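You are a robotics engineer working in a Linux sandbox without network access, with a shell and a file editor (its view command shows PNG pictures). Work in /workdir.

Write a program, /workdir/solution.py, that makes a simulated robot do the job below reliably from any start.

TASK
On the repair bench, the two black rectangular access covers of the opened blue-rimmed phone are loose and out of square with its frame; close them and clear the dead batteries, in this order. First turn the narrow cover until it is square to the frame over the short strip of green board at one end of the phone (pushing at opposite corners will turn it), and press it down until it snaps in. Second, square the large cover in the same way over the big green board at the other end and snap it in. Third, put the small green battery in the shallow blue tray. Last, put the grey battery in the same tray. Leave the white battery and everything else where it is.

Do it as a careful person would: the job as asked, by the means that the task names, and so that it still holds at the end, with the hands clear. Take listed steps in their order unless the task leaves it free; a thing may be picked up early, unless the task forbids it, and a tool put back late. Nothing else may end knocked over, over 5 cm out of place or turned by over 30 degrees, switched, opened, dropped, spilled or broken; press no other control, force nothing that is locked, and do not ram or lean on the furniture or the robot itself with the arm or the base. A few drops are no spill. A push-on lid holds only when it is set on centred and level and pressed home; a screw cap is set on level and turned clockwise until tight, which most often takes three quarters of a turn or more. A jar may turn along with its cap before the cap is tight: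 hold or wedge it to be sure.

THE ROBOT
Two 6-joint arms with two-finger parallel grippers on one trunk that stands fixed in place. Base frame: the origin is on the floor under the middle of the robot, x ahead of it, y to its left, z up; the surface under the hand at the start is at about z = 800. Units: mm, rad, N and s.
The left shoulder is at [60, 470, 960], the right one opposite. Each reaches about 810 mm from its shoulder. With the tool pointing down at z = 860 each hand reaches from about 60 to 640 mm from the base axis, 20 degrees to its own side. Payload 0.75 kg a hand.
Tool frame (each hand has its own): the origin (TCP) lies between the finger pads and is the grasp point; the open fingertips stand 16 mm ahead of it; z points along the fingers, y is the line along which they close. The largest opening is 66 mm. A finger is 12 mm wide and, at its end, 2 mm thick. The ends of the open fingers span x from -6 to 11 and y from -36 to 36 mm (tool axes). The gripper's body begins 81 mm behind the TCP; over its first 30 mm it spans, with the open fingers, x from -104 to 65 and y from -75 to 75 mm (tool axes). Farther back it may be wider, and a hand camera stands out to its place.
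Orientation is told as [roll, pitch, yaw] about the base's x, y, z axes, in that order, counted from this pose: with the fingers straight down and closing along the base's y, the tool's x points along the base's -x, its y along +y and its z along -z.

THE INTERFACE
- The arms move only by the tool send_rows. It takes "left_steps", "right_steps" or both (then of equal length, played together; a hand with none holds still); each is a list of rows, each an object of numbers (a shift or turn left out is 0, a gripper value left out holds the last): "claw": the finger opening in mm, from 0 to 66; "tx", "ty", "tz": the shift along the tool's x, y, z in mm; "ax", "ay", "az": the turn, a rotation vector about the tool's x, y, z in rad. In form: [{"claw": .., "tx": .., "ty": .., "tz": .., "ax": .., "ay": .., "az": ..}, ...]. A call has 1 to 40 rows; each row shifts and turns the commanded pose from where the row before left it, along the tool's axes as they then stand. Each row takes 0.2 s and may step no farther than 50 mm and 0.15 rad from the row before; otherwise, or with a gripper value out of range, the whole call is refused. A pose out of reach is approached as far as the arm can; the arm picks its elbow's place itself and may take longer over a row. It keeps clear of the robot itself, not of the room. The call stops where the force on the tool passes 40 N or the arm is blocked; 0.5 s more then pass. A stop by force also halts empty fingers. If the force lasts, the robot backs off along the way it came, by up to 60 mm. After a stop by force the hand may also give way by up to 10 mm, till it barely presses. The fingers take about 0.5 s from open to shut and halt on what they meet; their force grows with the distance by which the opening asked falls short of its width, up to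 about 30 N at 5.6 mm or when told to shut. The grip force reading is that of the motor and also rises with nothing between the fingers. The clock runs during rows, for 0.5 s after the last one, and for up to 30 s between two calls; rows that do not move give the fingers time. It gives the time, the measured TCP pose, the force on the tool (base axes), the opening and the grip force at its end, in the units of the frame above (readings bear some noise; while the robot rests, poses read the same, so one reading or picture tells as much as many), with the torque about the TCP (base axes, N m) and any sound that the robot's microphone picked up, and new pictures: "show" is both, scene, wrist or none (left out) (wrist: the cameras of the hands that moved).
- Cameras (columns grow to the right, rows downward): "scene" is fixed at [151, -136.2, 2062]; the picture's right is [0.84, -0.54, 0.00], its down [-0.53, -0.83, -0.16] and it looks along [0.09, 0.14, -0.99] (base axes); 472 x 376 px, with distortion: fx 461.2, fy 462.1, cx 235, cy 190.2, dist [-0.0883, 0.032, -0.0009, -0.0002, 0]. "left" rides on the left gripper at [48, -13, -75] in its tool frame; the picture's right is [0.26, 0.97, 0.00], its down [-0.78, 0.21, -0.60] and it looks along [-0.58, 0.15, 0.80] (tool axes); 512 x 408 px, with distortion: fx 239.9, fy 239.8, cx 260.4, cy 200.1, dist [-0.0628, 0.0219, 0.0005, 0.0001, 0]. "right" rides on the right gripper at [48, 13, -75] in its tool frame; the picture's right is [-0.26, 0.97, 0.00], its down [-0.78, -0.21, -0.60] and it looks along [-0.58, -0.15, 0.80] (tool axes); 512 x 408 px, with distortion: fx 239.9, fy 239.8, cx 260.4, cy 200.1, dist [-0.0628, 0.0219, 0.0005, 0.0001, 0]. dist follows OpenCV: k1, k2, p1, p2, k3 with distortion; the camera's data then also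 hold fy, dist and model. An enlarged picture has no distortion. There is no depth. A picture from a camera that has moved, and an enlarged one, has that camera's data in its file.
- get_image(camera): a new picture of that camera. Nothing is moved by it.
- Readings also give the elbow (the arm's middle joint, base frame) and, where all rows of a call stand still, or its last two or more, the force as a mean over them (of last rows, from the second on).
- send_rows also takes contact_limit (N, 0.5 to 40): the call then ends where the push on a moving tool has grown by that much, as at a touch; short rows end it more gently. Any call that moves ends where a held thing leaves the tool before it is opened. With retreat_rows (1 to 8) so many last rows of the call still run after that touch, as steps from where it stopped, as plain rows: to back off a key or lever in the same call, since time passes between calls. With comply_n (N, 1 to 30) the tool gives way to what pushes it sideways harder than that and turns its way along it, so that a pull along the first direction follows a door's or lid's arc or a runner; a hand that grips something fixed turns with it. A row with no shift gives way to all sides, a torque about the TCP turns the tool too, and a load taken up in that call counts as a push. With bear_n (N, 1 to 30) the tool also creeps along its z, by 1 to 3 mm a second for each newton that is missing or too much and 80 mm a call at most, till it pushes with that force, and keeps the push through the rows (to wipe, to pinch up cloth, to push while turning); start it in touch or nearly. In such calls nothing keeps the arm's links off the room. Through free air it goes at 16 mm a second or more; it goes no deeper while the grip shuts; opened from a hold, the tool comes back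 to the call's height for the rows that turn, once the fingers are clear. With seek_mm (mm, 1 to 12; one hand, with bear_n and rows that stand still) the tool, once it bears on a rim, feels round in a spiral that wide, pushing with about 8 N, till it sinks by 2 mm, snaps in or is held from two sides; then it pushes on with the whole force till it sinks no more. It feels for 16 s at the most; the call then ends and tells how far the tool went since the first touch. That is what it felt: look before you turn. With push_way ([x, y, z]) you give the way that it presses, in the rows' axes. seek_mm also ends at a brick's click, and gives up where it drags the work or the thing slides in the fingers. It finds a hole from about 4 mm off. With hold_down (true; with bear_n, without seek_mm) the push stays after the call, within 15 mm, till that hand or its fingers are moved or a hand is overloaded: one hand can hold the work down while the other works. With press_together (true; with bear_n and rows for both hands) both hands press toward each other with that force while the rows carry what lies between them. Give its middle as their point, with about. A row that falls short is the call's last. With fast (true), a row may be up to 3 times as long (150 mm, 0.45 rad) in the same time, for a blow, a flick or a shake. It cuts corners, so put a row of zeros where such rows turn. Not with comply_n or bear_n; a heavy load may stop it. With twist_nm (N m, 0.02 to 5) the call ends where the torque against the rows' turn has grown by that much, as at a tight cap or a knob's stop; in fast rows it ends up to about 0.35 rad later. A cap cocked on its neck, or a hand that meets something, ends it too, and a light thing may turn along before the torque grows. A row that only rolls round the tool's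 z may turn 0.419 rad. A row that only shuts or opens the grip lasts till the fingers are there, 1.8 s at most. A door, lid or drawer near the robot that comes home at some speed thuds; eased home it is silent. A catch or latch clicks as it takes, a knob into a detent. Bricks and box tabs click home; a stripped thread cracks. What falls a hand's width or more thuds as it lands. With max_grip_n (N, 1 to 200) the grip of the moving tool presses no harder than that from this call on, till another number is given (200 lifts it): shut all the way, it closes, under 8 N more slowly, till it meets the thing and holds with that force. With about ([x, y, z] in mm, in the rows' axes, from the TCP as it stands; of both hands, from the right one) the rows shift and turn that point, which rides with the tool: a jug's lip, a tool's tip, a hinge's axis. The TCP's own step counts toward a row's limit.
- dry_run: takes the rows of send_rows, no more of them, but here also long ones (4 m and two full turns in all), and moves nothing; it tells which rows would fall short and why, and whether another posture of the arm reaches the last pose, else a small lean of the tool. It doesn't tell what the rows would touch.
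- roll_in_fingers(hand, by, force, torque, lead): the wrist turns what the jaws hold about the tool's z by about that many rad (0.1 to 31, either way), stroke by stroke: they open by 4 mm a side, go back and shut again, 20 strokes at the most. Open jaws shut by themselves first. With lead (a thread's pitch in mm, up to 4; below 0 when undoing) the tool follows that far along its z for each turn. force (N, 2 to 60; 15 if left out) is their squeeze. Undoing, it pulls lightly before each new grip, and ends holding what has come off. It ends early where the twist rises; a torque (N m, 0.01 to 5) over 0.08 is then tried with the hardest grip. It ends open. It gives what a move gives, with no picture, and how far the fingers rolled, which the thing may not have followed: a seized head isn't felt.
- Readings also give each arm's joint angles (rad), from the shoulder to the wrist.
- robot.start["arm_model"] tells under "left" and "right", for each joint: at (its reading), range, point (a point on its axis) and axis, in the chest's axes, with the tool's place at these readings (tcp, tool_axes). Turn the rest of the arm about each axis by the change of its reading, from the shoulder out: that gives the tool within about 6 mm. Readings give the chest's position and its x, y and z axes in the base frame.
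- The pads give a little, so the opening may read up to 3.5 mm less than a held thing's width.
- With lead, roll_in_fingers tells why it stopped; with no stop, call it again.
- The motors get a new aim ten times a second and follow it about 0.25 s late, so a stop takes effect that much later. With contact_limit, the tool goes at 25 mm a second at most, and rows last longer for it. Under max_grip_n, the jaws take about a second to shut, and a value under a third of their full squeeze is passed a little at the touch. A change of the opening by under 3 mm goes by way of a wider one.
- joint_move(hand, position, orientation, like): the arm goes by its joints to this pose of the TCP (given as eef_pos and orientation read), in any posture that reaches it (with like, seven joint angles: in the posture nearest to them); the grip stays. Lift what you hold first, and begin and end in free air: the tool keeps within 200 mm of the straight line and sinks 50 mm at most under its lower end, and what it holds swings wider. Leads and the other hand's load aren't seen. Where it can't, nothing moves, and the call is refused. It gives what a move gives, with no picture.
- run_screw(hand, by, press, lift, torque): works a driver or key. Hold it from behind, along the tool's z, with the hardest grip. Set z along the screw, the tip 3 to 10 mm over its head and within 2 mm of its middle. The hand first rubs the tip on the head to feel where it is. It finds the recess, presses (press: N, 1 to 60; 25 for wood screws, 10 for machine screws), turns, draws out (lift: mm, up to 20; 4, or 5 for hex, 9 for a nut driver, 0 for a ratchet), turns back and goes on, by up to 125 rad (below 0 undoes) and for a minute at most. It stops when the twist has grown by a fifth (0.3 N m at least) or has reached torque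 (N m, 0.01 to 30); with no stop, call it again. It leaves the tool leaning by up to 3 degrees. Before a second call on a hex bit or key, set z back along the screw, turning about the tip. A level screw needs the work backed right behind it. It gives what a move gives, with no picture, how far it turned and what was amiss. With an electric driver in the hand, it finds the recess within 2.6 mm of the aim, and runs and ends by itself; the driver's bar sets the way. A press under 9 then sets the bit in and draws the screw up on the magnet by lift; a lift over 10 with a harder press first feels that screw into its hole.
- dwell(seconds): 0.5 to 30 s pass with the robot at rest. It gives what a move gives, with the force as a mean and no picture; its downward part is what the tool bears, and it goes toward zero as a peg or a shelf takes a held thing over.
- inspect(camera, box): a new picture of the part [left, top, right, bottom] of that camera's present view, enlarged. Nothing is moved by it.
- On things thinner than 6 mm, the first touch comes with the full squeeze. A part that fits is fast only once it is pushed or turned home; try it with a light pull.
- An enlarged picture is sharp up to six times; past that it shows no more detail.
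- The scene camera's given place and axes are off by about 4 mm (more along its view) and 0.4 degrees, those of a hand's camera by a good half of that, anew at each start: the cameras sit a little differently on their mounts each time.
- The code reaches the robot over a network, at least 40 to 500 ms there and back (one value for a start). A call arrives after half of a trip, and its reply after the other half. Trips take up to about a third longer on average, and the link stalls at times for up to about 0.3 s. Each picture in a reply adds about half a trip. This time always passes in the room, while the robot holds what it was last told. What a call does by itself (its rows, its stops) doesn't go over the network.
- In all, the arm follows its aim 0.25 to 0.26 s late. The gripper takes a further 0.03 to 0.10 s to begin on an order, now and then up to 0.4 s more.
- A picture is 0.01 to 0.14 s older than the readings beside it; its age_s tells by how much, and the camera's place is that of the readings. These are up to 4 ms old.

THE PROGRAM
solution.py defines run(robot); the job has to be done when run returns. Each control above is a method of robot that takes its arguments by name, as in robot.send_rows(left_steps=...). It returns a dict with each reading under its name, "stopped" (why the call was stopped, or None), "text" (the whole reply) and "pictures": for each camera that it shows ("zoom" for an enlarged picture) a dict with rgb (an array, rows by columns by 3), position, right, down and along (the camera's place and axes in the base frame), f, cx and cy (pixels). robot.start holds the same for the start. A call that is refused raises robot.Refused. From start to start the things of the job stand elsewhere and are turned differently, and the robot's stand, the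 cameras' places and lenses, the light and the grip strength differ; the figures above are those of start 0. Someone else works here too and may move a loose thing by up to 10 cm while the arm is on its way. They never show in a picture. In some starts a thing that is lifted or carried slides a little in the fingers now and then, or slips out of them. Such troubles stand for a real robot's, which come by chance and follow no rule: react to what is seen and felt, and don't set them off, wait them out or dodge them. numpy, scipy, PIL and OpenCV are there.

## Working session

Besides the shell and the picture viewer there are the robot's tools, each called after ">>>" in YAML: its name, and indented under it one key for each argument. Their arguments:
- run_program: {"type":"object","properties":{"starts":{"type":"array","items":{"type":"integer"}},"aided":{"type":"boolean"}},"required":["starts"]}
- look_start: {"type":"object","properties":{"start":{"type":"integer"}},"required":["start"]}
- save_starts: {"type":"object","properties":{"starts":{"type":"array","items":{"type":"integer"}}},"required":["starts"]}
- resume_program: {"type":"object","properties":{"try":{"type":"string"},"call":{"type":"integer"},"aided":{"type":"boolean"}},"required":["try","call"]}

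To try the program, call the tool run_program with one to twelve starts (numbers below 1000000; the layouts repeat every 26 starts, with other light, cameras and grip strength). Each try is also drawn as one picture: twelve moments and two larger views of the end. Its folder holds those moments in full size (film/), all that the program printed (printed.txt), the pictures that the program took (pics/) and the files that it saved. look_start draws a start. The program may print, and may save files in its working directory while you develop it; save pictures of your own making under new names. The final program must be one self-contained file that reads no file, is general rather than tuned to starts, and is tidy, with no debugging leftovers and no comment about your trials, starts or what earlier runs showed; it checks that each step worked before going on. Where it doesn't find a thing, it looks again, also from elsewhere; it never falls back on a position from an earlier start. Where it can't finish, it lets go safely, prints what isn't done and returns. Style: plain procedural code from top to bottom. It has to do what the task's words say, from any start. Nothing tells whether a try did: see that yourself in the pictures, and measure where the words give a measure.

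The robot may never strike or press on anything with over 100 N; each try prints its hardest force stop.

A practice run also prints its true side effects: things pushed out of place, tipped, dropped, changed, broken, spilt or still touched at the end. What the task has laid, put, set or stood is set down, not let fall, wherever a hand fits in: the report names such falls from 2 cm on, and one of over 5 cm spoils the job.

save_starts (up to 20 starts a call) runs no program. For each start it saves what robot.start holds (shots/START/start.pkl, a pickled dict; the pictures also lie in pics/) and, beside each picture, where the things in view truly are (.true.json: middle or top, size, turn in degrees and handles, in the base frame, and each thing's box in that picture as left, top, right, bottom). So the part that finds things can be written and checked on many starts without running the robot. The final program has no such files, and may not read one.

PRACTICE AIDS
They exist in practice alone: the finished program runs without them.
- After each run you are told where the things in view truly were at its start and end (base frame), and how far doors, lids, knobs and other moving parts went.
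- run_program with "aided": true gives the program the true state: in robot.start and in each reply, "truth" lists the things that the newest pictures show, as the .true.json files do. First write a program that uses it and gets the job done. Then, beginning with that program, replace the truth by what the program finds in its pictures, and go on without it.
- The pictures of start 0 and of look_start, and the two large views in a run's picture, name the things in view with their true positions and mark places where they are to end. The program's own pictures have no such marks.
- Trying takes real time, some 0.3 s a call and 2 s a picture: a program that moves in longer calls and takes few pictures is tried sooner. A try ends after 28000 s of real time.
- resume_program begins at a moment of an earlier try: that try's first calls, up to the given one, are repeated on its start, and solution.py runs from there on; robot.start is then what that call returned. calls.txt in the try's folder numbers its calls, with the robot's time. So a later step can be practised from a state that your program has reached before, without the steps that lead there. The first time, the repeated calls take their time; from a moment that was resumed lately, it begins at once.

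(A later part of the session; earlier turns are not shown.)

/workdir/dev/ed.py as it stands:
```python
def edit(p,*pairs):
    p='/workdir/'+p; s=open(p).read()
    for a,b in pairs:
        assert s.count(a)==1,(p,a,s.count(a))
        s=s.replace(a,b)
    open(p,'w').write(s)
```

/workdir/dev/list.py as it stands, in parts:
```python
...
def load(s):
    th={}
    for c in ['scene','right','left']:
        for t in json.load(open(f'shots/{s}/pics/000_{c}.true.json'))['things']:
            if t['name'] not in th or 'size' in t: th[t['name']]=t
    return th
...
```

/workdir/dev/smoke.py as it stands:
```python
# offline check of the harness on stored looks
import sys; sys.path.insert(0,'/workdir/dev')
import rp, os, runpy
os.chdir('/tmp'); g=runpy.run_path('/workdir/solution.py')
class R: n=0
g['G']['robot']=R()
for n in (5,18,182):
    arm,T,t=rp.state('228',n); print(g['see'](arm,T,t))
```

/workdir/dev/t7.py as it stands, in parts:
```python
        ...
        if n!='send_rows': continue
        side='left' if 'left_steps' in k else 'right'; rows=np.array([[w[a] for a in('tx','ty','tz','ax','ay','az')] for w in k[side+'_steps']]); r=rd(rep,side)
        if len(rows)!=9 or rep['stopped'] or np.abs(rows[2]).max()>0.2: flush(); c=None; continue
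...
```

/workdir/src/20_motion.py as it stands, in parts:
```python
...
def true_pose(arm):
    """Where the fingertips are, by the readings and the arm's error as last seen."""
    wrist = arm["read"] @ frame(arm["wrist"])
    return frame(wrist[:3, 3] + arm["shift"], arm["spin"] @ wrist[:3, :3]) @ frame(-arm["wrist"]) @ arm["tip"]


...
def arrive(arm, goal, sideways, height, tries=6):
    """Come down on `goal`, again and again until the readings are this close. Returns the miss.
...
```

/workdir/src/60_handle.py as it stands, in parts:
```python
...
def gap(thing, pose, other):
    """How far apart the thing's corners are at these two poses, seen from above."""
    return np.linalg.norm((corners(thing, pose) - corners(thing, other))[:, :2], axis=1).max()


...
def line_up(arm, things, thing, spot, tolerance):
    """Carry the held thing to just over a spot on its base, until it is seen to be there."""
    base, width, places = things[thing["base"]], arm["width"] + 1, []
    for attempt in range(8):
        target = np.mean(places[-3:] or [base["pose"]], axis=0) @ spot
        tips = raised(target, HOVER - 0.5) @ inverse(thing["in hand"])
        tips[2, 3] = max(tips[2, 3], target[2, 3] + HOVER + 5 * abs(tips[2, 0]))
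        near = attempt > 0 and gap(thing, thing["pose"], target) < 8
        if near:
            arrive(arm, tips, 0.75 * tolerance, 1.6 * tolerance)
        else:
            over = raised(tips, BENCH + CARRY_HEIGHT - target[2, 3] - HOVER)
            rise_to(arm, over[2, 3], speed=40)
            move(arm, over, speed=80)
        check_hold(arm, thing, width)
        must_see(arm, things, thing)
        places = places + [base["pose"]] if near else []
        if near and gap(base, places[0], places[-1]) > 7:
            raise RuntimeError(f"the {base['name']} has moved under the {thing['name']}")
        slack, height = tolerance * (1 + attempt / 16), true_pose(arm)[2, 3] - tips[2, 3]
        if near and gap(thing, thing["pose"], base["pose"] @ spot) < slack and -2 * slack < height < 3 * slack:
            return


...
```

```bash
cd /workdir && dev/sum 439 432 415 416 417 418; W=150 dev/lg 439 | sed -n '14,64p'
```

```text
--- 439
survey 3 (any phone 0.78/1/0.05) (any tray 0.97/1/0.06) (any green 1.00/1/0.15) (any grey 1.00/1/0.06) [([473.9, -136.7, -77 ]), ([379.6, -8.9, 21.2]), ([489 , 205.6, 91.
slide phone [-16.1 -12.98 0 ]
 move off 37 [1.3 1 5.8] z797
 move off 38 [1.7 2.6 5.7] z797
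 push home 110
moves [-0.1 0.3 0.4] [1.1 1.1 2 ]
END calls 183 t 432.3 cpu 39
2 2 2 6 6 6 6 6 6 6 6 2 1 1 2 
--- 432
survey 3 (any phone 0.79/1/0.08) (any tray 1.00/1/0.03) (any green 0.99/1/0.03) (any grey 1.00/1/0.04) [([311 , -128.8, -162.8]), ([294.1, 3.4, -178.2]), ([279.6, 233.7, 
!! SETBACK 45 the right hand row 9 (right hand): the held thing left the tool
!! SETBACK 61 the right hand row 1 (right hand): the held thing left the tool
!! SETBACK 78 the right hand row 7 (right hand): the held thing left the tool
moves [0.2 -0.2 0.8] [0.9 1.2 1.6]
END calls 165 t 385.7 cpu 41
1 4 3 1 1 1 1 1 1 1 1 2 6 1 1 3 1 1 
--- 415
survey 3 (any phone 0.77/1/0.07) (any tray 1.00/1/0.03) (any green 0.95/1/0.17) (any grey 1.00/1/0.02) [([433.9, -133.2, -117.2]), ([329.5, 41.5, -165.8]), ([385.9, 226.1
 85 l H z821.1 (any tray 1.00/0.38/0.02) tray - rel [-0.8 35.7 20.9 -0.4 -0.2 -90.1] base [547.6 190.6 -4.5] err [-2.7 1.7 0 ] NOT SEEN
!! SETBACK 85 lost sight of the green battery
 91 l z858.2 (any tray 1.00/0.44/0.03) tray - rel [0.1 36.1 3 0 0 -90.3] base [547.6 190.6 -4.5] err [-2.6 1.7 0 ] NOT SEEN
 width 51.2 61.000000000000014
!! SETBACK 126 the grey battery is not in the fingers
moves [-0.3 0.2 0.4] [0.9 1.3 1.8]
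END calls 151 t 288.8 cpu 38
5 1 2 6 4 1 1 3 1 1 1 
--- 416
survey 3 (any phone 0.78/1/0.13) (any tray 1.00/1/0.05) (any green 0.92/1/0.20) (any grey 1.00/1/0.08) [([371.2, -145.6, -89.8]), ([284.6, -17.8, -110 ]), ([319.9, 171.1,
!! SETBACK 67 the tray has moved
moves [0.1 0 0.6] [0.8 0.8 0.9]
END calls 114 t 207.5 cpu 30
1 3 2 1 3 2 1 2 1 
--- 417
survey 3 (any phone 0.80/1/0.13) (any tray 1.00/1/0.04) (any green 1.00/1/0.10) (any grey 1.00/1/0.09) [([462.2, -101.2, 18.3]), ([347.4, 51.8, -1.1]), ([358.6, 204.5, -1
moves [0 0 -0] [0.7 1 1.1]
END calls 115 t 261.8 cpu 29
2 2 1 6 2 3 2 1 1 
--- 418
survey 3 (any phone 0.79/1/0.06) (any tray 0.95/1/0.03) (any green 1.00/1/0.28) (any grey 0.98/1/0.03) [([426.8, -115.5, -133 ]), ([318.8, 140.4, -164.1]), ([361.3, 245.3
!! SETBACK 112 the left hand row 9 (left hand): the held thing left the tool
 move off 114 [0.6 0 9.1] z827
 move off 115 [1.5 0.1 9.4] z860
moves [0.1 0.5 0.9] [0.9 1 2.3]
END calls 120 t 236.0 cpu 29
3 5 1 6 3 2 4 1 1 1 
 26 r z820.8 phone 0.96/0.57/0.10 narro 0.99/1/0.00 rel [0.3 0.1 0 -0.2] base [474.1 -150.7 -83.1]
 press 6 27
 HEARD 28 snap
 31 r z861.6 phone 0.99/0.64/0.08 narro 1.00/1/0.00 rel [0.4 -0.2 0 -0.1] base [472.6 -148.7 -82.7]
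== large cover 31 t 73.3
 33 r z860.7 phone 1.00/0.29/0.06 large 0.83/0.89/0.00 rel [17 6.2 3.4 0 0 65.5] base [474.1 -136 -81.8]
plan right [0 0 0] [47.2 0 ] [590 587]
slide phone [-16.1 -12.98 0 ]
 35 r z862.2 phone 0.97/0.66/0.06 [471.9 -142.2 800 0 0 -82 ]
 move off 37 [1.3 1 5.8] z797
 move off 38 [1.7 2.6 5.7] z797
 41 r z863.9 phone 0.98/0.64/0.07 [464.9 -147.8 800 0 0 -82.3]
 43 r z861.7 phone 0.97/0.29/0.05 large 0.82/1/0.00 rel [16.9 6 3.4 0 0 65.8] base [467.4 -140.5 -81.5]
plan right [0 0 0] [47.2 0 ] [582 579]
 45 r z854.6 phone 1.00/0.29/0.06 large 0.92/1/0.00 rel [16.8 6.1 3.4 0 0 66.2] base [466.3 -140.1 -81.3]
 47 r z823.7 phone 0.96/0.25/0.08 large 0.82/1/0.00 rel [16.8 5.9 3.4 0 0 66.1] base [466.3 -140.8 -81.7]
 arrive x2 b [-0.3 -0.1 0.3] [0.5 0 0.1] z808.0 [0.4 -0.1 0.2]
 54 r H z827.3 phone 0.96/0.35/0.25 large 0.89/1/0.00 rel [-2 2.2 23.6 -0.2 0.1 -0.5] base [464.5 -141.6 -81.6]
 arrive x6 b [0.3 -0.2 -0.3] [-0.4 -0.3 1.5] z809.8 [0.2 0.3 0.3]
 61 r H z811.7 phone 0.99/0.36/0.25 large 0.84/1/0.00 rel [-1.1 0.1 8.1 -0.3 0.1 0.8] base [463.9 -142.4 -81.7]
 arrive x6 b [0.3 -0.1 0.6] [1 -0.1 0.5] z809.8 [0.1 -0.3 -0.3]
 68 r H z808.6 phone 1.00/0.41/0.25 large 0.88/1/0.00 rel [1.4 -0.1 5 -0.1 -1.8 -0.7] base [465.1 -141.6 -81.6]
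 arrive x6 b [0.9 0.3 1.1] [0.3 -0.4 0.6] z809.8 [0.2 0 -0.1]
 75 r H z810.4 phone 1.00/0.40/0.25 large 0.91/1/0.00 rel [0.9 -0.4 6.7 0 0.1 -0.1] base [465.2 -141.2 -81.6]
 arrive x6 b [0.9 0.3 1.1] [-0.2 0.4 -2 ] z809.8 [-0.2 0.3 0.2]
 82 r H z807.8 phone 1.00/0.41/0.25 large 0.91/1/0.00 rel [0.3 -0.6 4.1 -0.4 -0.2 0.1] base [464.9 -141.5 -81.6]
 arrive x6 b [1 -0.1 -0.3] [0 0.2 -0.3] z809.8 [0.1 0.1 0.2]
 89 r H z809.6 phone 1.00/0.36/0.25 large 0.93/1/0.00 rel [-0.6 0.7 3.5 0.5 -1 0.8] base [465.1 -141.3 -81.6]
 arrive x6 b [1 -0.1 -0.3] [0.2 -0.6 -1.7] z811.8 [-0.2 0.2 0.1]
 96 r H z810.0 phone 1.00/0.41/0.25 large 0.95/1/0.00 rel [1.4 -0.6 3.9 -0.2 -0.1 -0.1] base [465.2 -141.2 -81.6]
 arrive x6 b [0.6 -0.3 0.1] [-1.8 -1.5 -0.9] z811.8 [-0.2 0.4 0 ]
 103 r H z810.9 phone 1.00/0.43/0.25 large 0.95/1/0.00 rel [1.1 -2.1 4.9 -0.4 -0.1 0 ] base [464.8 -141.1 -81.6]
 108 r z849.3 phone 0.93/0.64/0.07 large 1.00/1/0.00 rel [1.3 -2 1.7 0.3 -4.2 0.7] base [464.8 -141.9 -81.4]
 110 r z822.6 phone 1.00/0.52/0.05 large 0.96/1/0.00 rel [1.1 -2.1 2.2 0.4 -3.7 0.6] base [464.8 -142.3 -81.6]
 push home 110
 arrive x6 b [0.7 -0.5 0.9] [0.2 0.6 0 ] z805.1 [0 -0.1 0.2]
 123 r z852.5 phone 1.00/0.62/0.07 large 0.98/1/0.00 rel [-0.2 -0.3 0 -0.1] base [463.3 -142.7 -81.7]
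 125 r z819.7 phone 1.00/0.61/0.06 large 0.96/1/0.00 rel [-0.2 -0.3 0 -0.1] base [463.4 -142 -81.9]
 press 6 126
 HEARD 127 snap
 130 r z859.2 phone 1.00/0.71/0.08 large 0.99/1/0.00 rel [-0.4 0 0 0.1] base [463.1 -142.5 -81.7]
== green battery 130 t 299.8
 132 r z862.8 green 0.98/1/0.10 [380.5 -20.8 800 0 0 16.1]
plan left [0 13.8 180 ] [38.5 -90 ] [575 566]
 135 l z854.2 tray 0.91/0.72/0.02 [520.9 37.5 800 0 0 7.5]
 137 l z845.8 (any green 0.74/1/0.06) green 0.76/1/0.06 [377.9 -13 800 0 0 23.7]
 139 l z815.7 (any green 0.73/1/0.08) green 0.73/1/0.08 [377.8 -13.3 800 0 0 23.5]
 arrive x2 b [0 0 0] [0.3 -0.8 2.2] z800.8 [-0 -0.2 0.1]
 149 l H z823.0 tray 1.00/0.25/0.01 green 0.92/0.88/0.05 rel [0.3 41.8 16.6 0.8 2.3 -90.5] base [522.4 34.9 7.9]
 arrive x1 b [0 0.1 0.4] [-0.1 -0.4 -1.4] z815.9 [-0 0 -0.2]
 151 l H z814.8 tray 1.00/0.40/0.02 green 0.90/0.88/0.05 rel [-0 37.5 8.4 -0.1 -0.2 -90.4] base [522.1 35 8 ]
```

```bash
cd /workdir && W=150 dev/lg 415 | sed -n '/green battery/,$p'
```

```text
== green battery 70 t 136.9
 73 l z859.1 green 1.00/1/0.04 [329.1 31.2 800 0 0 -166.3]
plan left [0 0 0] [38.5 -90 ] [517 549]
 75 l z863.6 tray 0.99/0.70/0.03 [547.6 190.6 800 0 0 -4.5]
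 77 l z843.0 green 0.96/1/0.04 [322.6 33.4 800 0 0 -166.3]
 79 l z816.2 green 0.91/1/0.03 [322.6 32.9 800 0 0 -166.2]
 arrive x1 b [-0.2 -0.2 -0.4] [0.6 0.5 1.3] z799.0 [0 0.2 -0.1]
 85 l H z821.1 (any tray 1.00/0.38/0.02) tray - rel [-0.8 35.7 20.9 -0.4 -0.2 -90.1] base [547.6 190.6 -4.5]
!! SETBACK 85 lost sight of the green battery
== green battery 89 t 181.5
 91 l z858.2 (any tray 1.00/0.44/0.03) tray - rel [0.1 36.1 3 0 0 -90.3] base [547.6 190.6 -4.5]
 93 l z934.4 (any tray 0.97/0.59/0.05) tray 0.97/0.59/0.05 green 0.88/1/0.05 rel [32.8 -4.5 13 0 0 -91.9] base [516.7 236.1 -4.7]
plan left [0 0 0] [38.5 -90 ] [548 501]
 95 l z858.0 tray 1.00/0.61/0.02 [521.2 235.4 800 0 0 -4.3]
 97 l z858.1 tray 1.00/0.43/0.02 green 0.93/1/0.05 rel [33 -5.4 9.8 8.3 -1.3 -90.9] base [516.8 236.5 -4.6]
 99 l z824.2 tray 1.00/0.37/0.03 green 0.95/1/0.06 rel [33 -5.3 9.7 9.5 -0.6 -90.8] base [517.2 235.7 -4.4]
 arrive x1 b [0.1 0.1 -0.6] [-0.9 -0.7 0.8] z808.7 [-0 0.1 0.3]
 105 l H z819.3 tray 0.98/0.68/0.06 green 0.81/0.83/0.05 rel [-2.6 39.8 20 -0.8 -0.6 -90.7] base [519.4 233.5 -4.3]
 arrive x3 b [0.7 0.5 0.5] [0.1 -0.6 -0.1] z809.9 [-0.1 0.3 -0.2]
 109 l H z810.1 tray 0.99/0.67/0.04 green 0.87/0.84/0.06 rel [0.9 38.2 10.7 -0.3 -0.1 -90 ] base [519.6 233.5 -4.3]
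 114 l z859.6 tray 1.00/0.80/0.06 green 0.94/1/0.05 rel [1.4 36.4 3.7 0 0 -89.5] base [519.2 233.7 -4.4]
== grey battery 114 t 225.8
 116 l z858.7 grey 0.97/0.98/0.04 [387.1 218.7 800 0 0 46.2]
plan left [0 0 -90] [-22 90] [413 525]
 118 l z860.8 tray 0.99/0.71/0.02 [523.7 235 800 0 0 -4.5]
 120 l z845.5 grey 1.00/1/0.04 [385.4 215.6 800 0 0 46.3]
 122 l z815.7 grey 0.95/1/0.02 [385.6 215.5 800 0 0 46.4]
 arrive x1 b [0.7 0.5 0.5] [0.2 0.8 2.3] z799.0 [-0.1 0 0 ]
 width 51.2 61.000000000000014
!! SETBACK 126 the grey battery is not in the fingers
== grey battery 129 t 252.7
 131 l z859.9 grey 0.98/1/0.05 [387 219.2 800 0 0 46.4]
plan left [0 0 -90] [-22 90] [413 530]
 133 l z860.1 tray 1.00/0.67/0.02 [523.7 235.2 800 0 0 -4.4]
 135 l z844.3 grey 1.00/1/0.04 [384.7 216 800 0 0 46.4]
 137 l z815.8 grey 0.96/1/0.02 [384.7 215.7 800 0 0 46.4]
 arrive x1 b [0.7 0.5 0.5] [1.1 -0.3 2.6] z799.0 [-0 -0.3 -0.3]
 143 l H z821.1 tray 0.98/0.64/0.04 grey 0.78/0.89/0.06 rel [-2.7 -22.7 19.8 0.1 -0.2 90 ] base [523.8 235 -4.4]
 arrive x1 b [0.8 0.5 0.3] [-0.2 0.1 0.8] z810.7 [-0.1 0.1 0.1]
 145 l H z811.5 tray 1.00/0.55/0.04 grey 0.99/0.88/0.06 rel [-1 -21.8 10.2 0.1 0.2 90.2] base [523.8 234.7 -4.4]
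 150 l z856.8 tray 1.00/0.73/0.02 grey 0.94/1/0.02 rel [-1.1 -22.2 3.7 0 0 90.1] base [523.6 235.2 -4.5]
moves [-0.3 0.2 0.4] [0.9 1.3 1.8]
END calls 151 t 288.8 cpu 38
```

```bash
cd /workdir && python3 - <<'E'
import sys; sys.path.insert(0,'dev'); from ed import edit
edit('src/60_handle.py',
('''        near = attempt > 0 and gap(thing, thing["pose"], target) < 8
        if near:
            arrive(arm, tips, 0.75 * tolerance, 1.6 * tolerance)
''','''        near, slack = attempt > 0 and gap(thing, thing["pose"], target) < 8, tolerance * (1 + (attempt / 6) ** 2)
        if near:
            arrive(arm, tips, 0.75 * slack, 1.6 * slack)
'''),
('''        slack, height = tolerance * (1 + attempt / 16), true_pose(arm)[2, 3] - tips[2, 3]
''','''        height = true_pose(arm)[2, 3] - tips[2, 3]
'''))
import pickle
rec=pickle.load(open('runs/046_start415/rec.pkl','rb'))
for i in list(range(123,129))+list(range(138,143)):
    n,k,r=rec[i-1]; print(i,n,len(k.get('left_steps',[])),r.get('left_eef_pos'),r.get('left_contact_force'),r.get('left_grip_width'),r.get('left_grip_force'),r.get('heard'))
E
E='s/x/x/' W=200 dev/lg 415 116 140 | grep -E "^ 1[23]"; W=200 dev/lg 415 | head -2; dev/mk dev/none.py && python3 dev/smoke.py
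```

```text
123 send_rows 4 [386.8, 216.5, 830.9] [0.8, -0.1, 6.4] 65.0 0.1 None
124 send_rows 9 [387.3, 217.0, 818.0] [3.1, -0.9, 6.5] 65.0 0.0 None
125 send_rows 4 [387.6, 216.7, 817.4] [4.3, -2.2, 8.5] 59.9 22.4 None
126 send_rows 6 [386.3, 216.4, 837.6] [-0.6, 1.9, -10.1] 51.2 0.2 None
127 send_rows 4 [387.3, 215.9, 839.8] [4.9, -3.3, -7.7] 56.9 0.0 None
128 send_rows 3 [386.6, 216.6, 856.7] [-0.1, 1.2, -10.3] 56.9 0.1 None
138 send_rows 4 [384.9, 217.8, 831.9] [2.4, -0.4, 5.9] 66.0 0.0 None
139 send_rows 9 [387.2, 216.0, 818.3] [4.1, -1.0, 6.2] 66.0 0.1 None
140 send_rows 4 [387.0, 216.0, 818.0] [0.3, 1.4, 8.5] 60.1 22.2 None
141 send_rows 6 [387.2, 215.7, 837.1] [0.9, -0.4, -10.6] 60.1 22.7 None
142 send_rows 10 [520.3, 214.4, 837.7] [-20.4, 11.0, -0.4] 60.1 22.7 None
 120 l z845.5 grey 1.00/1/0.04 [385.4 215.6 800 0 0 46.3] err [-0.7 1.5 0 ] 
 122 l z815.7 grey 0.95/1/0.02 [385.6 215.5 800 0 0 46.4] err [-0.4 1.6 0 ] 
 131 l z859.9 grey 0.98/1/0.05 [387 219.2 800 0 0 46.4] err [-0.8 1.6 -0.1] 
 133 l z860.1 tray 1.00/0.67/0.02 [523.7 235.2 800 0 0 -4.4] err [-0.1 1.8 0 ] 
 135 l z844.3 grey 1.00/1/0.04 [384.7 216 800 0 0 46.4] err [-0.8 1.6 -0.1] 
 137 l z815.8 grey 0.96/1/0.02 [384.7 215.7 800 0 0 46.4] err [-0.4 1.6 -0.1] 
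tips right [3.2 1.1 15.1]
tips left [0.9 -1.1 16.3]
True
True
True
```

>>> run_program:
  starts: [419,420,421,422,423,424,425,426,427,428]

```text
start 419: the program ran to its end; ended at 252 s after 133 calls; force stops 0; side effects: none; picture: runs/047_start419/film.png
truly, at the start (base frame, mm): blue opened phone middle [416.0, -117.0, 804.0], turned 94.0 degrees; old green battery middle [304.0, -14.0, 802.0], turned 174.0 degrees; shallow blue tray middle [460.0, 50.0, 806.0], turned -174.0 degrees; worn grey battery middle [329.0, 256.0, 802.0], turned -41.0 degrees; board cover middle [361.0, -104.0, 809.0], turned 160.0 degrees; speaker cover middle [465.0, -113.0, 806.0], turned 59.0 degrees; board brush middle [620.0, 305.0, 807.0], turned -90.0 degrees; blue back cover middle [645.0, 50.0, 805.0], turned -93.0 degrees; iron cord middle [707.0, 203.0, 807.0]; red probe lead middle [498.0, 559.0, 802.0]; long tweezers middle [639.0, -153.0, 807.0], turned -88.0 degrees; black probe lead middle [526.0, 560.0, 802.0]
truly, at the end (base frame, mm): blue opened phone middle [413.0, -118.0, 804.0], turned 94.0 degrees; old green battery middle [457.0, 86.0, 806.0], turned -84.0 degrees; shallow blue tray middle [460.0, 49.0, 806.0], turned -174.0 degrees; worn grey battery middle [461.0, 27.0, 806.0], turned 6.0 degrees; red probe lead middle [498.0, 559.0, 802.0]; black probe lead middle [526.0, 560.0, 802.0]; new white battery middle [600.0, -270.0, 806.0], turned -90.0 degrees; board cover middle [366.0, -122.0, 805.0], turned 94.0 degrees; silver phone middle [640.0, -455.0, 804.0], turned -87.0 degrees; board brush middle [620.0, 305.0, 807.0], turned -90.0 degrees; replacement display middle [640.0, -365.0, 801.0], turned -90.0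 degrees; speaker cover middle [479.0, -114.0, 805.0], turned 94.0 degrees; blue cleaning cloth middle [644.0, -568.0, 801.0]; full glue tube middle [648.0, -205.0, 812.0], turned -90.0 degrees
All done.

start 420: the program ran to its end; ended at 299 s after 140 calls; force stops 0; side effects: worn grey battery was let fall 3 cm into its place; picture: runs/047_start420/film.png
truly, at the start (base frame, mm): blue opened phone middle [431.0, -85.0, 804.0], turned 26.0 degrees; old green battery middle [295.0, 14.0, 802.0], turned -110.0 degrees; shallow blue tray middle [478.0, 106.0, 806.0], turned 1.0 degrees; worn grey battery middle [284.0, 209.0, 802.0], turned 39.0 degrees; board cover middle [421.0, -29.0, 809.0], turned 92.0 degrees; speaker cover middle [453.0, -128.0, 806.0], turned -8.0 degrees; blue back cover middle [645.0, 100.0, 805.0], turned -93.0 degrees; board brush middle [620.0, 355.0, 807.0], turned -90.0 degrees; iron cord middle [707.0, 253.0, 807.0]; long tweezers middle [639.0, -103.0, 807.0], turned -88.0 degrees; new white battery middle [600.0, -220.0, 806.0], turned -90.0 degrees; brass precision screwdriver middle [635.0, -79.0, 809.0], turned -94.0 degrees; work board middle [665.0, -50.0, 802.0], turned -90.0 degrees; full glue tube middle [648.0, -155.0, 812.0], turned -90.0 degrees
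truly, at the end (base frame, mm): blue opened phone middle [430.0, -86.0, 804.0], turned 26.0 degrees; old green battery middle [477.0, 143.0, 806.0], turned -89.0 degrees; shallow blue tray middle [479.0, 106.0, 806.0], turned 2.0 degrees; worn grey battery middle [481.0, 78.0, 806.0], turned -178.0 degrees; board brush middle [620.0, 355.0, 807.0], turned -90.0 degrees; speaker cover middle [459.0, -145.0, 805.0], turned 26.0 degrees; silver phone middle [640.0, -405.0, 804.0], turned -87.0 degrees; tool drawer middle [437.0, 511.0, 669.0], slid to 0.0 (shut 0.0, open 340.0); replacement display middle [640.0, -315.0, 801.0], turned -90.0 degrees; blue cleaning cloth middle [644.0, -518.0, 801.0]; new white battery middle [600.0, -220.0, 806.0], turned -90.0 degrees; board cover middle [409.0, -43.0, 805.0], turned 26.0 degrees
truly, parts that move: tool drawer slides from 0 (shut) to 340 (open) mm: 0 at the start, 0 to 0 on the way, 0 at the end
Setback: the right hand stopped in row 9 (right hand): the held thing left the tool.
Setback: the left hand stopped in row 14 (left hand): the held thing left the tool.
Setback: the left hand stopped in row 6 (left hand): the held thing left the tool.
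All done.

start 421: the program ran to its end; ended at 259 s after 114 calls; force stops 0; side effects: none; picture: runs/047_start421/film.png
truly, at the start (base frame, mm): blue opened phone middle [374.0, -131.0, 804.0], turned 122.0 degrees; old green battery middle [309.0, 23.0, 802.0], turned -94.0 degrees; shallow blue tray middle [452.0, 40.0, 806.0], turned 64.0 degrees; worn grey battery middle [359.0, 197.0, 802.0], turned 21.0 degrees; board cover middle [319.0, -146.0, 809.0], turned -172.0 degrees; speaker cover middle [415.0, -105.0, 806.0], turned 87.0 degrees; board brush middle [620.0, 305.0, 807.0], turned -90.0 degrees; long tweezers middle [639.0, -153.0, 807.0], turned -88.0 degrees; new white battery middle [600.0, -270.0, 806.0], turned -90.0 degrees; blue back cover middle [645.0, 50.0, 805.0], turned -93.0 degrees; brass precision screwdriver middle [635.0, -129.0, 809.0], turned -94.0 degrees; full glue tube middle [648.0, -205.0, 812.0], turned -90.0 degrees; iron cord middle [707.0, 203.0, 807.0]; work board middle [665.0, -100.0, 802.0], turned -90.0 degrees; red probe lead middle [498.0, 559.0, 802.0]
truly, at the end (base frame, mm): blue opened phone middle [371.0, -132.0, 804.0], turned 122.0 degrees; old green battery middle [418.0, 56.0, 806.0], turned 154.0 degrees; shallow blue tray middle [452.0, 40.0, 806.0], turned 64.0 degrees; worn grey battery middle [473.0, 30.0, 806.0], turned -116.0 degrees; red probe lead middle [498.0, 559.0, 802.0]; board cover middle [331.0, -157.0, 805.0], turned 122.0 degrees; tool drawer middle [437.0, 461.0, 669.0], slid to 0.0 (shut 0.0, open 340.0); new white battery middle [600.0, -270.0, 806.0], turned -90.0 degrees; silver phone middle [640.0, -455.0, 804.0], turned -87.0 degrees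; board brush middle [620.0, 305.0, 807.0], turned -90.0 degrees; replacement display middle [640.0, -365.0, 801.0], turned -90.0 degrees; speaker cover middle [427.0, -97.0, 805.0], turned 123.0 degrees; blue cleaning cloth middle [644.0, -568.0, 801.0]; full glue tube middle [648.0, -205.0, 812.0], turned -90.0 degrees
truly, parts that move: tool drawer slides from 0 (shut) to 340 (open) mm: 0 at the start, 0 to 0 on the way, 0 at the end
All done.

start 422: the program ran to its end; ended at 263 s after 124 calls; force stops 0; side effects: none; picture: runs/047_start422/film.png
truly, at the start (base frame, mm): blue opened phone middle [362.0, -139.0, 804.0], turned 54.0 degrees; old green battery middle [308.0, 51.0, 802.0], turned -87.0 degrees; shallow blue tray middle [464.0, 28.0, 806.0], turned 8.0 degrees; worn grey battery middle [294.0, 185.0, 802.0], turned 50.0 degrees; board cover middle [328.0, -94.0, 809.0], turned 120.0 degrees; speaker cover middle [402.0, -168.0, 806.0], turned 19.0 degrees; long tweezers middle [639.0, -153.0, 807.0], turned -88.0 degrees; new white battery middle [600.0, -270.0, 806.0], turned -90.0 degrees; blue back cover middle [645.0, 50.0, 805.0], turned -93.0 degrees; brass precision screwdriver middle [635.0, -129.0, 809.0], turned -94.0 degrees; full glue tube middle [648.0, -205.0, 812.0], turned -90.0 degrees; board brush middle [620.0, 305.0, 807.0], turned -90.0 degrees; work board middle [665.0, -100.0, 802.0], turned -90.0 degrees; iron cord middle [707.0, 203.0, 807.0]
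truly, at the end (base frame, mm): blue opened phone middle [361.0, -139.0, 804.0], turned 54.0 degrees; old green battery middle [422.0, 28.0, 806.0], turned -81.0 degrees; shallow blue tray middle [428.0, -9.0, 806.0], turned 9.0 degrees; worn grey battery middle [430.0, -32.0, 806.0], turned -172.0 degrees; red probe lead middle [498.0, 559.0, 802.0]; black probe lead middle [526.0, 560.0, 802.0]; speaker cover middle [415.0, -178.0, 805.0], turned 55.0 degrees; tool drawer middle [437.0, 461.0, 669.0], slid to 0.0 (shut 0.0, open 340.0); silver phone middle [640.0, -455.0, 804.0], turned -87.0 degrees; new white battery middle [600.0, -270.0, 806.0], turned -90.0 degrees; board brush middle [620.0, 305.0, 807.0], turned -90.0 degrees; replacement display middle [640.0, -365.0, 801.0], turned -90.0 degrees; board cover middle [323.0, -112.0, 805.0], turned 54.0 degrees; blue cleaning cloth middle [644.0, -568.0, 801.0]; full glue tube middle [648.0, -205.0, 812.0], turned -90.0 degrees; multimeter dial middle [702.0, 600.0, 835.0], turned to 0.0 degrees (shut 0.0, open 60.0)
truly, parts that move: tool drawer slides from 0 (shut) to 340 (open) mm: 0 at the start, 0 to 0 on the way, 0 at the end; multimeter dial turns from 0 (shut) to 60 (open) degrees: 0 at the start, 0 to 0 on the way, 0 at the end
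Setback: the tray has moved.
All done.

start 423: the program ran to its end; ended at 209 s after 110 calls; force stops 0; side effects: none; picture: runs/047_start423/film.png
truly, at the start (base frame, mm): blue opened phone middle [427.0, -140.0, 804.0], turned 160.0 degrees; old green battery middle [224.0, 97.0, 802.0], turned 176.0 degrees; shallow blue tray middle [348.0, 48.0, 806.0], turned 67.0 degrees; worn grey battery middle [298.0, 197.0, 802.0], turned -69.0 degrees; board cover middle [393.0, -185.0, 809.0], turned -134.0 degrees; speaker cover middle [443.0, -94.0, 806.0], turned 126.0 degrees; long tweezers middle [589.0, -153.0, 807.0], turned -88.0 degrees; brass precision screwdriver middle [585.0, -129.0, 809.0], turned -94.0 degrees; new white battery middle [550.0, -270.0, 806.0], turned -90.0 degrees; full glue tube middle [598.0, -205.0, 812.0], turned -90.0 degrees; work board middle [615.0, -100.0, 802.0], turned -90.0 degrees; blue back cover middle [595.0, 50.0, 805.0], turned -93.0 degrees; orange opening pick middle [699.0, -157.0, 804.0], turned -70.0 degrees; replacement display middle [590.0, -365.0, 801.0], turned -90.0 degrees; rubber band middle [710.0, -105.0, 805.0]; rubber band middle [710.0, -40.0, 805.0]
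truly, at the end (base frame, mm): blue opened phone middle [425.0, -140.0, 804.0], turned 160.0 degrees; old green battery middle [312.0, 63.0, 806.0], turned 157.0 degrees; shallow blue tray middle [348.0, 48.0, 806.0], turned 67.0 degrees; worn grey battery middle [369.0, 41.0, 806.0], turned -113.0 degrees; red probe lead middle [448.0, 559.0, 802.0]; black probe lead middle [476.0, 560.0, 802.0]; board cover middle [409.0, -185.0, 805.0], turned 160.0 degrees; silver phone middle [590.0, -455.0, 804.0], turned -87.0 degrees; board brush middle [570.0, 305.0, 807.0], turned -90.0 degrees; new white battery middle [550.0, -270.0, 806.0], turned -90.0 degrees; replacement display middle [590.0, -365.0, 801.0], turned -90.0 degrees; blue cleaning cloth middle [594.0, -568.0, 801.0]; full glue tube middle [598.0, -205.0, 812.0], turned -90.0 degrees; red probe middle [690.0, 495.0, 805.0], turned 90.0 degrees; black probe middle [690.0, 525.0, 805.0], turned 90.0 degrees; long tweezers middle [589.0, -153.0, 807.0], turned -88.0 degrees
truly, parts that move: tool drawer slides from 0 (shut) to 340 (open) mm: 0 at the start, 0 to 0 on the way, 0 at the end
All done.

start 424: the program ran to its end; ended at 238 s after 117 calls; force stops 0; side effects: none; picture: runs/047_start424/film.png
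truly, at the start (base frame, mm): blue opened phone middle [362.0, -185.0, 804.0], turned 127.0 degrees; old green battery middle [336.0, -41.0, 802.0], turned 118.0 degrees; shallow blue tray middle [470.0, 10.0, 806.0], turned -90.0 degrees; worn grey battery middle [305.0, 64.0, 802.0], turned -2.0 degrees; board cover middle [309.0, -204.0, 809.0], turned -167.0 degrees; speaker cover middle [401.0, -155.0, 806.0], turned 92.0 degrees; long tweezers middle [639.0, -203.0, 807.0], turned -88.0 degrees; new white battery middle [600.0, -320.0, 806.0], turned -90.0 degrees; brass precision screwdriver middle [635.0, -179.0, 809.0], turned -94.0 degrees; full glue tube middle [648.0, -255.0, 812.0], turned -90.0 degrees; work board middle [665.0, -150.0, 802.0], turned -90.0 degrees; blue back cover middle [645.0, 0.0, 805.0], turned -93.0 degrees
truly, at the end (base frame, mm): blue opened phone middle [361.0, -185.0, 804.0], turned 127.0 degrees; old green battery middle [431.0, 9.0, 806.0], turned -179.0 degrees; shallow blue tray middle [470.0, 10.0, 806.0], turned -90.0 degrees; worn grey battery middle [489.0, 9.0, 806.0], turned 0.0 degrees; red probe lead middle [498.0, 509.0, 802.0]; black probe lead middle [526.0, 510.0, 802.0]; board cover middle [323.0, -214.0, 805.0], turned 127.0 degrees; new white battery middle [600.0, -320.0, 806.0], turned -90.0 degrees; speaker cover middle [414.0, -146.0, 805.0], turned 127.0 degrees; replacement display middle [640.0, -415.0, 801.0], turned -90.0 degrees; silver phone middle [640.0, -505.0, 804.0], turned -87.0 degrees; board brush middle [620.0, 255.0, 807.0], turned -90.0 degrees; full glue tube middle [648.0, -255.0, 812.0], turned -90.0 degrees; long tweezers middle [639.0, -203.0, 807.0], turned -88.0 degrees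; blue cleaning cloth middle [644.0, -618.0, 801.0]
truly, parts that move: tool drawer slides from 0 (shut) to 340 (open) mm: 0 at the start, 0 to 0 on the way, 0 at the end
All done.

start 425: the program ran to its end; ended at 292 s after 157 calls; force stops 0; side effects: none; picture: runs/047_start425/film.png
truly, at the start (base frame, mm): blue opened phone middle [383.0, -69.0, 804.0], turned -30.0 degrees; old green battery middle [231.0, -48.0, 802.0], turned -143.0 degrees; shallow blue tray middle [307.0, 91.0, 806.0], turned -88.0 degrees; worn grey battery middle [362.0, 275.0, 802.0], turned 65.0 degrees; speaker cover middle [359.0, -112.0, 806.0], turned -65.0 degrees; board cover middle [424.0, -30.0, 809.0], turned 36.0 degrees; long tweezers middle [589.0, -103.0, 807.0], turned -88.0 degrees; brass precision screwdriver middle [585.0, -79.0, 809.0], turned -94.0 degrees; new white battery middle [550.0, -220.0, 806.0], turned -90.0 degrees; full glue tube middle [598.0, -155.0, 812.0], turned -90.0 degrees; work board middle [615.0, -50.0, 802.0], turned -90.0 degrees; blue back cover middle [595.0, 100.0, 805.0], turned -93.0 degrees; board brush middle [570.0, 355.0, 807.0], turned -90.0 degrees
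truly, at the end (base frame, mm): blue opened phone middle [380.0, -70.0, 804.0], turned -30.0 degrees; old green battery middle [268.0, 90.0, 806.0], turned -178.0 degrees; shallow blue tray middle [307.0, 92.0, 806.0], turned -88.0 degrees; worn grey battery middle [329.0, 93.0, 806.0], turned 2.0 degrees; red probe lead middle [448.0, 609.0, 802.0]; black probe lead middle [476.0, 610.0, 802.0]; board brush middle [570.0, 355.0, 807.0], turned -90.0 degrees; silver phone middle [590.0, -405.0, 804.0], turned -87.0 degrees; replacement display middle [590.0, -315.0, 801.0], turned -90.0 degrees; blue cleaning cloth middle [594.0, -518.0, 801.0]; new white battery middle [550.0, -220.0, 806.0], turned -90.0 degrees; speaker cover middle [347.0, -127.0, 805.0], turned -30.0 degrees; tool drawer middle [387.0, 511.0, 669.0], slid to 0.0 (shut 0.0, open 340.0); iron cord middle [657.0, 253.0, 807.0]; red probe middle [690.0, 545.0, 805.0], turned 90.0 degrees; full glue tube middle [598.0, -155.0, 812.0], turned -90.0 degrees
truly, parts that move: tool drawer slides from 0 (shut) to 340 (open) mm: 0 at the start, 0 to 0 on the way, 0 at the end
Setback: the fingers did not come down around the large cover.
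All done.

start 426: the program ran to its end; ended at 251 s after 131 calls; force stops 0; side effects: none; picture: runs/047_start426/film.png
truly, at the start (base frame, mm): blue opened phone middle [321.0, -113.0, 804.0], turned 95.0 degrees; old green battery middle [262.0, 20.0, 802.0], turned 167.0 degrees; shallow blue tray middle [404.0, 52.0, 806.0], turned 171.0 degrees; worn grey battery middle [306.0, 199.0, 802.0], turned -75.0 degrees; speaker cover middle [370.0, -108.0, 806.0], turned 61.0 degrees; board cover middle [265.0, -102.0, 809.0], turned 161.0 degrees; long tweezers middle [589.0, -203.0, 807.0], turned -88.0 degrees; board brush middle [570.0, 255.0, 807.0], turned -90.0 degrees; brass precision screwdriver middle [585.0, -179.0, 809.0], turned -94.0 degrees; work board middle [615.0, -150.0, 802.0], turned -90.0 degrees; blue back cover middle [595.0, 0.0, 805.0], turned -93.0 degrees; new white battery middle [550.0, -320.0, 806.0], turned -90.0 degrees; full glue tube middle [598.0, -255.0, 812.0], turned -90.0 degrees; red probe lead middle [448.0, 509.0, 802.0]; iron cord middle [657.0, 153.0, 807.0]; black probe lead middle [476.0, 510.0, 802.0]
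truly, at the end (base frame, mm): blue opened phone middle [319.0, -114.0, 804.0], turned 96.0 degrees; old green battery middle [410.0, 89.0, 806.0], turned -100.0 degrees; shallow blue tray middle [404.0, 49.0, 806.0], turned 171.0 degrees; worn grey battery middle [401.0, 29.0, 806.0], turned -99.0 degrees; red probe lead middle [448.0, 509.0, 802.0]; black probe lead middle [476.0, 510.0, 802.0]; new white battery middle [550.0, -320.0, 806.0], turned -90.0 degrees; replacement display middle [590.0, -415.0, 801.0], turned -90.0 degrees; silver phone middle [590.0, -505.0, 804.0], turned -87.0 degrees; tool drawer middle [387.0, 411.0, 669.0], slid to 0.0 (shut 0.0, open 340.0); board brush middle [570.0, 255.0, 807.0], turned -90.0 degrees; full glue tube middle [598.0, -255.0, 812.0], turned -90.0 degrees; multimeter dial middle [652.0, 550.0, 835.0], turned to 0.0 degrees (shut 0.0, open 60.0); board cover middle [272.0, -120.0, 805.0], turned 96.0 degrees; long tweezers middle [589.0, -203.0, 807.0], turned -88.0 degrees; speaker cover middle [384.0, -107.0, 805.0], turned 96.0 degrees
truly, parts that move: tool drawer slides from 0 (shut) to 340 (open) mm: 0 at the start, 0 to 0 on the way, 0 at the end; multimeter dial turns from 0 (shut) to 60 (open) degrees: 0 at the start, 0 to 0 on the way, 0 at the end
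All done.

start 427: the program ran to its end; ended at 289 s after 120 calls; force stops 0; side effects: none; picture: runs/047_start427/film.png
truly, at the start (base frame, mm): blue opened phone middle [484.0, -81.0, 804.0], turned -168.0 degrees; old green battery middle [339.0, 51.0, 802.0], turned -101.0 degrees; shallow blue tray middle [525.0, 98.0, 806.0], turned 176.0 degrees; worn grey battery middle [392.0, 188.0, 802.0], turned -27.0 degrees; speaker cover middle [473.0, -33.0, 806.0], turned 157.0 degrees; board cover middle [479.0, -138.0, 809.0], turned -102.0 degrees
truly, at the end (base frame, mm): blue opened phone middle [484.0, -80.0, 804.0], turned -168.0 degrees; old green battery middle [529.0, 135.0, 806.0], turned -94.0 degrees; shallow blue tray middle [527.0, 97.0, 806.0], turned 176.0 degrees; worn grey battery middle [526.0, 75.0, 806.0], turned -95.0 degrees; red probe lead middle [548.0, 609.0, 802.0]; black probe lead middle [576.0, 610.0, 802.0]; board cover middle [493.0, -127.0, 805.0], turned -168.0 degrees; board brush middle [670.0, 355.0, 807.0], turned -90.0 degrees; silver phone middle [690.0, -405.0, 804.0], turned -87.0 degrees; replacement display middle [690.0, -315.0, 801.0], turned -90.0 degrees; new white battery middle [650.0, -220.0, 806.0], turned -90.0 degrees; blue cleaning cloth middle [694.0, -518.0, 801.0]
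truly, parts that move: tool drawer slides from 0 (shut) to 340 (open) mm: 0 at the start, 0 to 0 on the way, 0 at the end
All done.

start 428: the program ran to its end; ended at 234 s after 108 calls; force stops 0; side effects: none; picture: runs/047_start428/film.png
truly, at the start (base frame, mm): blue opened phone middle [451.0, -182.0, 804.0], turned -29.0 degrees; old green battery middle [365.0, 16.0, 802.0], turned 121.0 degrees; shallow blue tray middle [499.0, 17.0, 806.0], turned 1.0 degrees; worn grey battery middle [388.0, 193.0, 802.0], turned 69.0 degrees; speaker cover middle [428.0, -225.0, 806.0], turned -63.0 degrees; board cover middle [492.0, -143.0, 809.0], turned 37.0 degrees; board brush middle [670.0, 255.0, 807.0], turned -90.0 degrees
truly, at the end (base frame, mm): blue opened phone middle [450.0, -183.0, 804.0], turned -29.0 degrees; old green battery middle [497.0, 54.0, 806.0], turned 91.0 degrees; shallow blue tray middle [499.0, 17.0, 806.0], turned 1.0 degrees; worn grey battery middle [498.0, -6.0, 806.0], turned -179.0 degrees; speaker cover middle [418.0, -241.0, 805.0], turned -29.0 degrees; red probe lead middle [548.0, 509.0, 802.0]; black probe lead middle [576.0, 510.0, 802.0]; board cover middle [473.0, -142.0, 805.0], turned -29.0 degrees; new white battery middle [650.0, -320.0, 806.0], turned -90.0 degrees; replacement display middle [690.0, -415.0, 801.0], turned -90.0 degrees; silver phone middle [690.0, -505.0, 804.0], turned -87.0 degrees; board brush middle [670.0, 255.0, 807.0], turned -90.0 degrees
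truly, parts that move: tool drawer slides from 0 (shut) to 340 (open) mm: 0 at the start, 0 to 0 on the way, 0 at the end; left cupboard door turns from 0 (shut) to 100 (open) degrees: 0 at the start, 0 to 0 on the way, 0 at the end
All done.
```

```bash
cd /workdir; dev/sum 419 420 421 422 423 424 425 426 427 428 | grep -v -E "^survey 3|^moves"
```

```text
--- 419
 push home 33
END calls 133 t 252.0 cpu 32
3 6 1 4 4 1 1 2 3 2 1 1 
--- 420
!! SETBACK 53 the right hand row 9 (right hand): the held thing left the tool
 move off 55 [2.5 2 11.2] z832
 move off 56 [1.4 1.4 12.2] z860
!! SETBACK 84 the left hand row 14 (left hand): the held thing left the tool
 move off 86 [0.3 0.7 8.7] z842
!! SETBACK 132 the left hand row 6 (left hand): the held thing left the tool
 move off 134 [3.6 -3.4 22.7] z841
 move off 135 [2.5 -0.7 11.5] z860
END calls 140 t 298.5 cpu 36
3 4 5 1 1 2 1 1 5 3 2 1 1 
--- 421
END calls 114 t 258.4 cpu 29
2 6 1 1 2 2 1 1 2 1 
--- 422
 68 l z859.6 (any tray 1.00/0.27/0.09) tray - [465.3 32.2 800 0 0 8.4] err [-5.6 -0.7 -1.1] NOT SEEN
 70 l z932.5 (any tray 1.00/0.52/0.06) tray - [465.3 32.2 800 0 0 8.4] err [-5.6 -0.7 -1.1] NOT SEEN
survey 72 (any phone 0.98/1/0.09) (any tray 0.99/1/0.08) (any green 1.00/1/0.12) (any grey 0.96/1/0.08) [([359.9, -136.1, 54.4]), ([306.4, 54.9, -87.3]), ([291.7, 189 , 4
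!! SETBACK 74 the tray has moved
END calls 124 t 262.9 cpu 41
2 3 2 3 1 1 1 1 1 1 1 1 
--- 423
END calls 110 t 208.7 cpu 27
1 5 1 2 5 2 1 2 
--- 424
 press 12 60
END calls 117 t 237.8 cpu 29
2 3 3 2 1 2 1 1 2 
--- 425
!! SETBACK 53 the fingers did not come down around the large cover
END calls 157 t 292.2 cpu 35
2 6 5 5 4 6 6 2 6 1 3 2 1 1 
--- 426
END calls 131 t 251.4 cpu 34
3 5 3 1 1 6 2 3 2 1 2 1 
--- 427
END calls 120 t 289.2 cpu 29
5 3 1 4 5 3 1 1 1 
--- 428
 move off 105 [1.1 -0.3 5.5] z829
END calls 108 t 233.3 cpu 29
2 3 2 1 1 2 1 1 1 
```

```bash
cd /workdir && W=150 dev/lg 420 118 140; python3 - <<'E'
import pickle
rec=pickle.load(open('runs/047_start420/rec.pkl','rb'))
for i in list(range(127,134)):
    n,k,r=rec[i-1]; print(i,n,len(k.get('left_steps',[])),r.get('left_eef_pos'),r.get('left_orientation'),r.get('left_grip_width'),r.get('stopped'),r.get('heard'))
E
W=150 dev/lg 425 40 64
```

```text
 118 l z862.0 grey 0.87/1/0.13 [284.9 205.8 800 0 0 42.3]
plan left [0 6.9 -90 ] [-23.5 180 ] [380 555]
 120 l z862.1 tray 0.95/0.61/0.06 [478 103.6 800 0 0 6.1]
 122 l z846.1 grey 0.89/1/0.12 [286.6 208.1 800 0 0 42.2]
 124 l z817.0 grey 0.86/1/0.12 [286.2 207.8 800 0 0 42.1]
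 arrive x2 b [0 1 -2] [0.4 0.6 1.5] z799.9 [-0.1 0.1 -0.4]
 131 l H z824.1 tray 0.97/0.68/0.02 grey 0.76/0.88/0.11 rel [3.2 -22.7 24 -0.7 4.3 -180 ] base [476.1 100.3 5.8]
!! SETBACK 132 the left hand row 6 (left hand): the held thing left the tool
 move off 134 [3.6 -3.4 22.7] z841
 move off 135 [2.5 -0.7 11.5] z860
 recover 135
 arrive x1 b [0 1 -2] [1.6 -0.2 17.2] z871.5 [-1.3 -1.2 0.1]
 arrive x1 b [0 1 -2] [0.6 -0.1 3 ] z888.7 [-0.3 -0.4 -0.2]
== grey battery 137 t 290.0
 139 l z862.7 tray 0.95/0.79/0.06 grey 1.00/0.90/0.12 rel [2 -27.9 3.7 0 0 -179.7] base [476.9 104.9 6.2]
moves [-0.2 -0.1 2.9] [1.3 1.2 3.9]
END calls 140 t 298.5 cpu 36
127 send_rows 9 [289.5, 202.2, 816.2] [0.052, 0.11, -0.838] 64.9 None None
128 send_rows 4 [288.4, 200.9, 816.2] [0.052, 0.107, -0.845] 59.6 None None
129 send_rows 7 [288.4, 200.7, 837.2] [0.056, 0.101, -0.841] 59.6 None None
130 send_rows 25 [481.2, 85.0, 839.3] [-0.056, 0.096, 1.665] 59.6 None None
131 get_image 0 None None None None None
132 send_rows 9 [480.2, 83.9, 836.8] [0.031, 0.133, 1.669] 50.9 stopped in row 6 (left hand): the held thing left the tool; the commanded pose is now the measured one None
133 send_rows 4 [479.9, 83.6, 837.4] [0.032, 0.134, 1.668] 57.0 None None
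 41 r z859.1 phone 0.92/0.63/0.09 narro 1.00/1/0.00 rel [0.3 -0.1 0 -0.2] base [383.2 -69.5 -31.3]
== large cover 41 t 86.8
 43 r z861.4 phone 0.98/0.43/0.10 large 0.84/1/0.00 rel [16.5 6.9 3.4 0 0 65.9] base [381.9 -72.2 -31.1]
plan right [0 -6.9 0 ] [47.2 0 ] [554 564]
 45 r z854.2 phone 0.99/0.26/0.11 large 0.83/1/0.00 rel [16.6 6.8 3.4 0 0 65.9] base [382 -72.1 -31.2]
 47 r z823.1 phone 1.00/0.25/0.10 large 0.79/1/0.00 rel [16.6 6.6 3.4 0 0 65.9] base [382.2 -72.5 -31.3]
 arrive x5 b [0.2 -0.6 -1.7] [1.1 1.4 3 ] z808.9 [-0.2 -0.1 0.1]
!! SETBACK 53 the fingers did not come down around the large cover
== large cover 55 t 113.0
 57 r z860.5 phone 0.98/0.41/0.09 large 0.85/1/0.00 rel [16.5 6.9 3.4 0 0 65.9] base [381.8 -72.2 -31.2]
plan right [0 -6.9 0 ] [47.2 0 ] [554 564]
 59 r z855.5 phone 0.99/0.25/0.11 large 0.84/1/0.00 rel [16.6 6.8 3.4 0 0 66 ] base [381.9 -71.9 -31.3]
 61 r z824.2 phone 1.00/0.25/0.10 large 0.82/1/0.00 rel [16.5 6.7 3.4 0 0 65.9] base [382 -72.2 -31.3]
 arrive x4 b [0.5 -0.6 -0.9] [0.1 0.1 0.4] z808.9 [-0 0.1 0.1]
```

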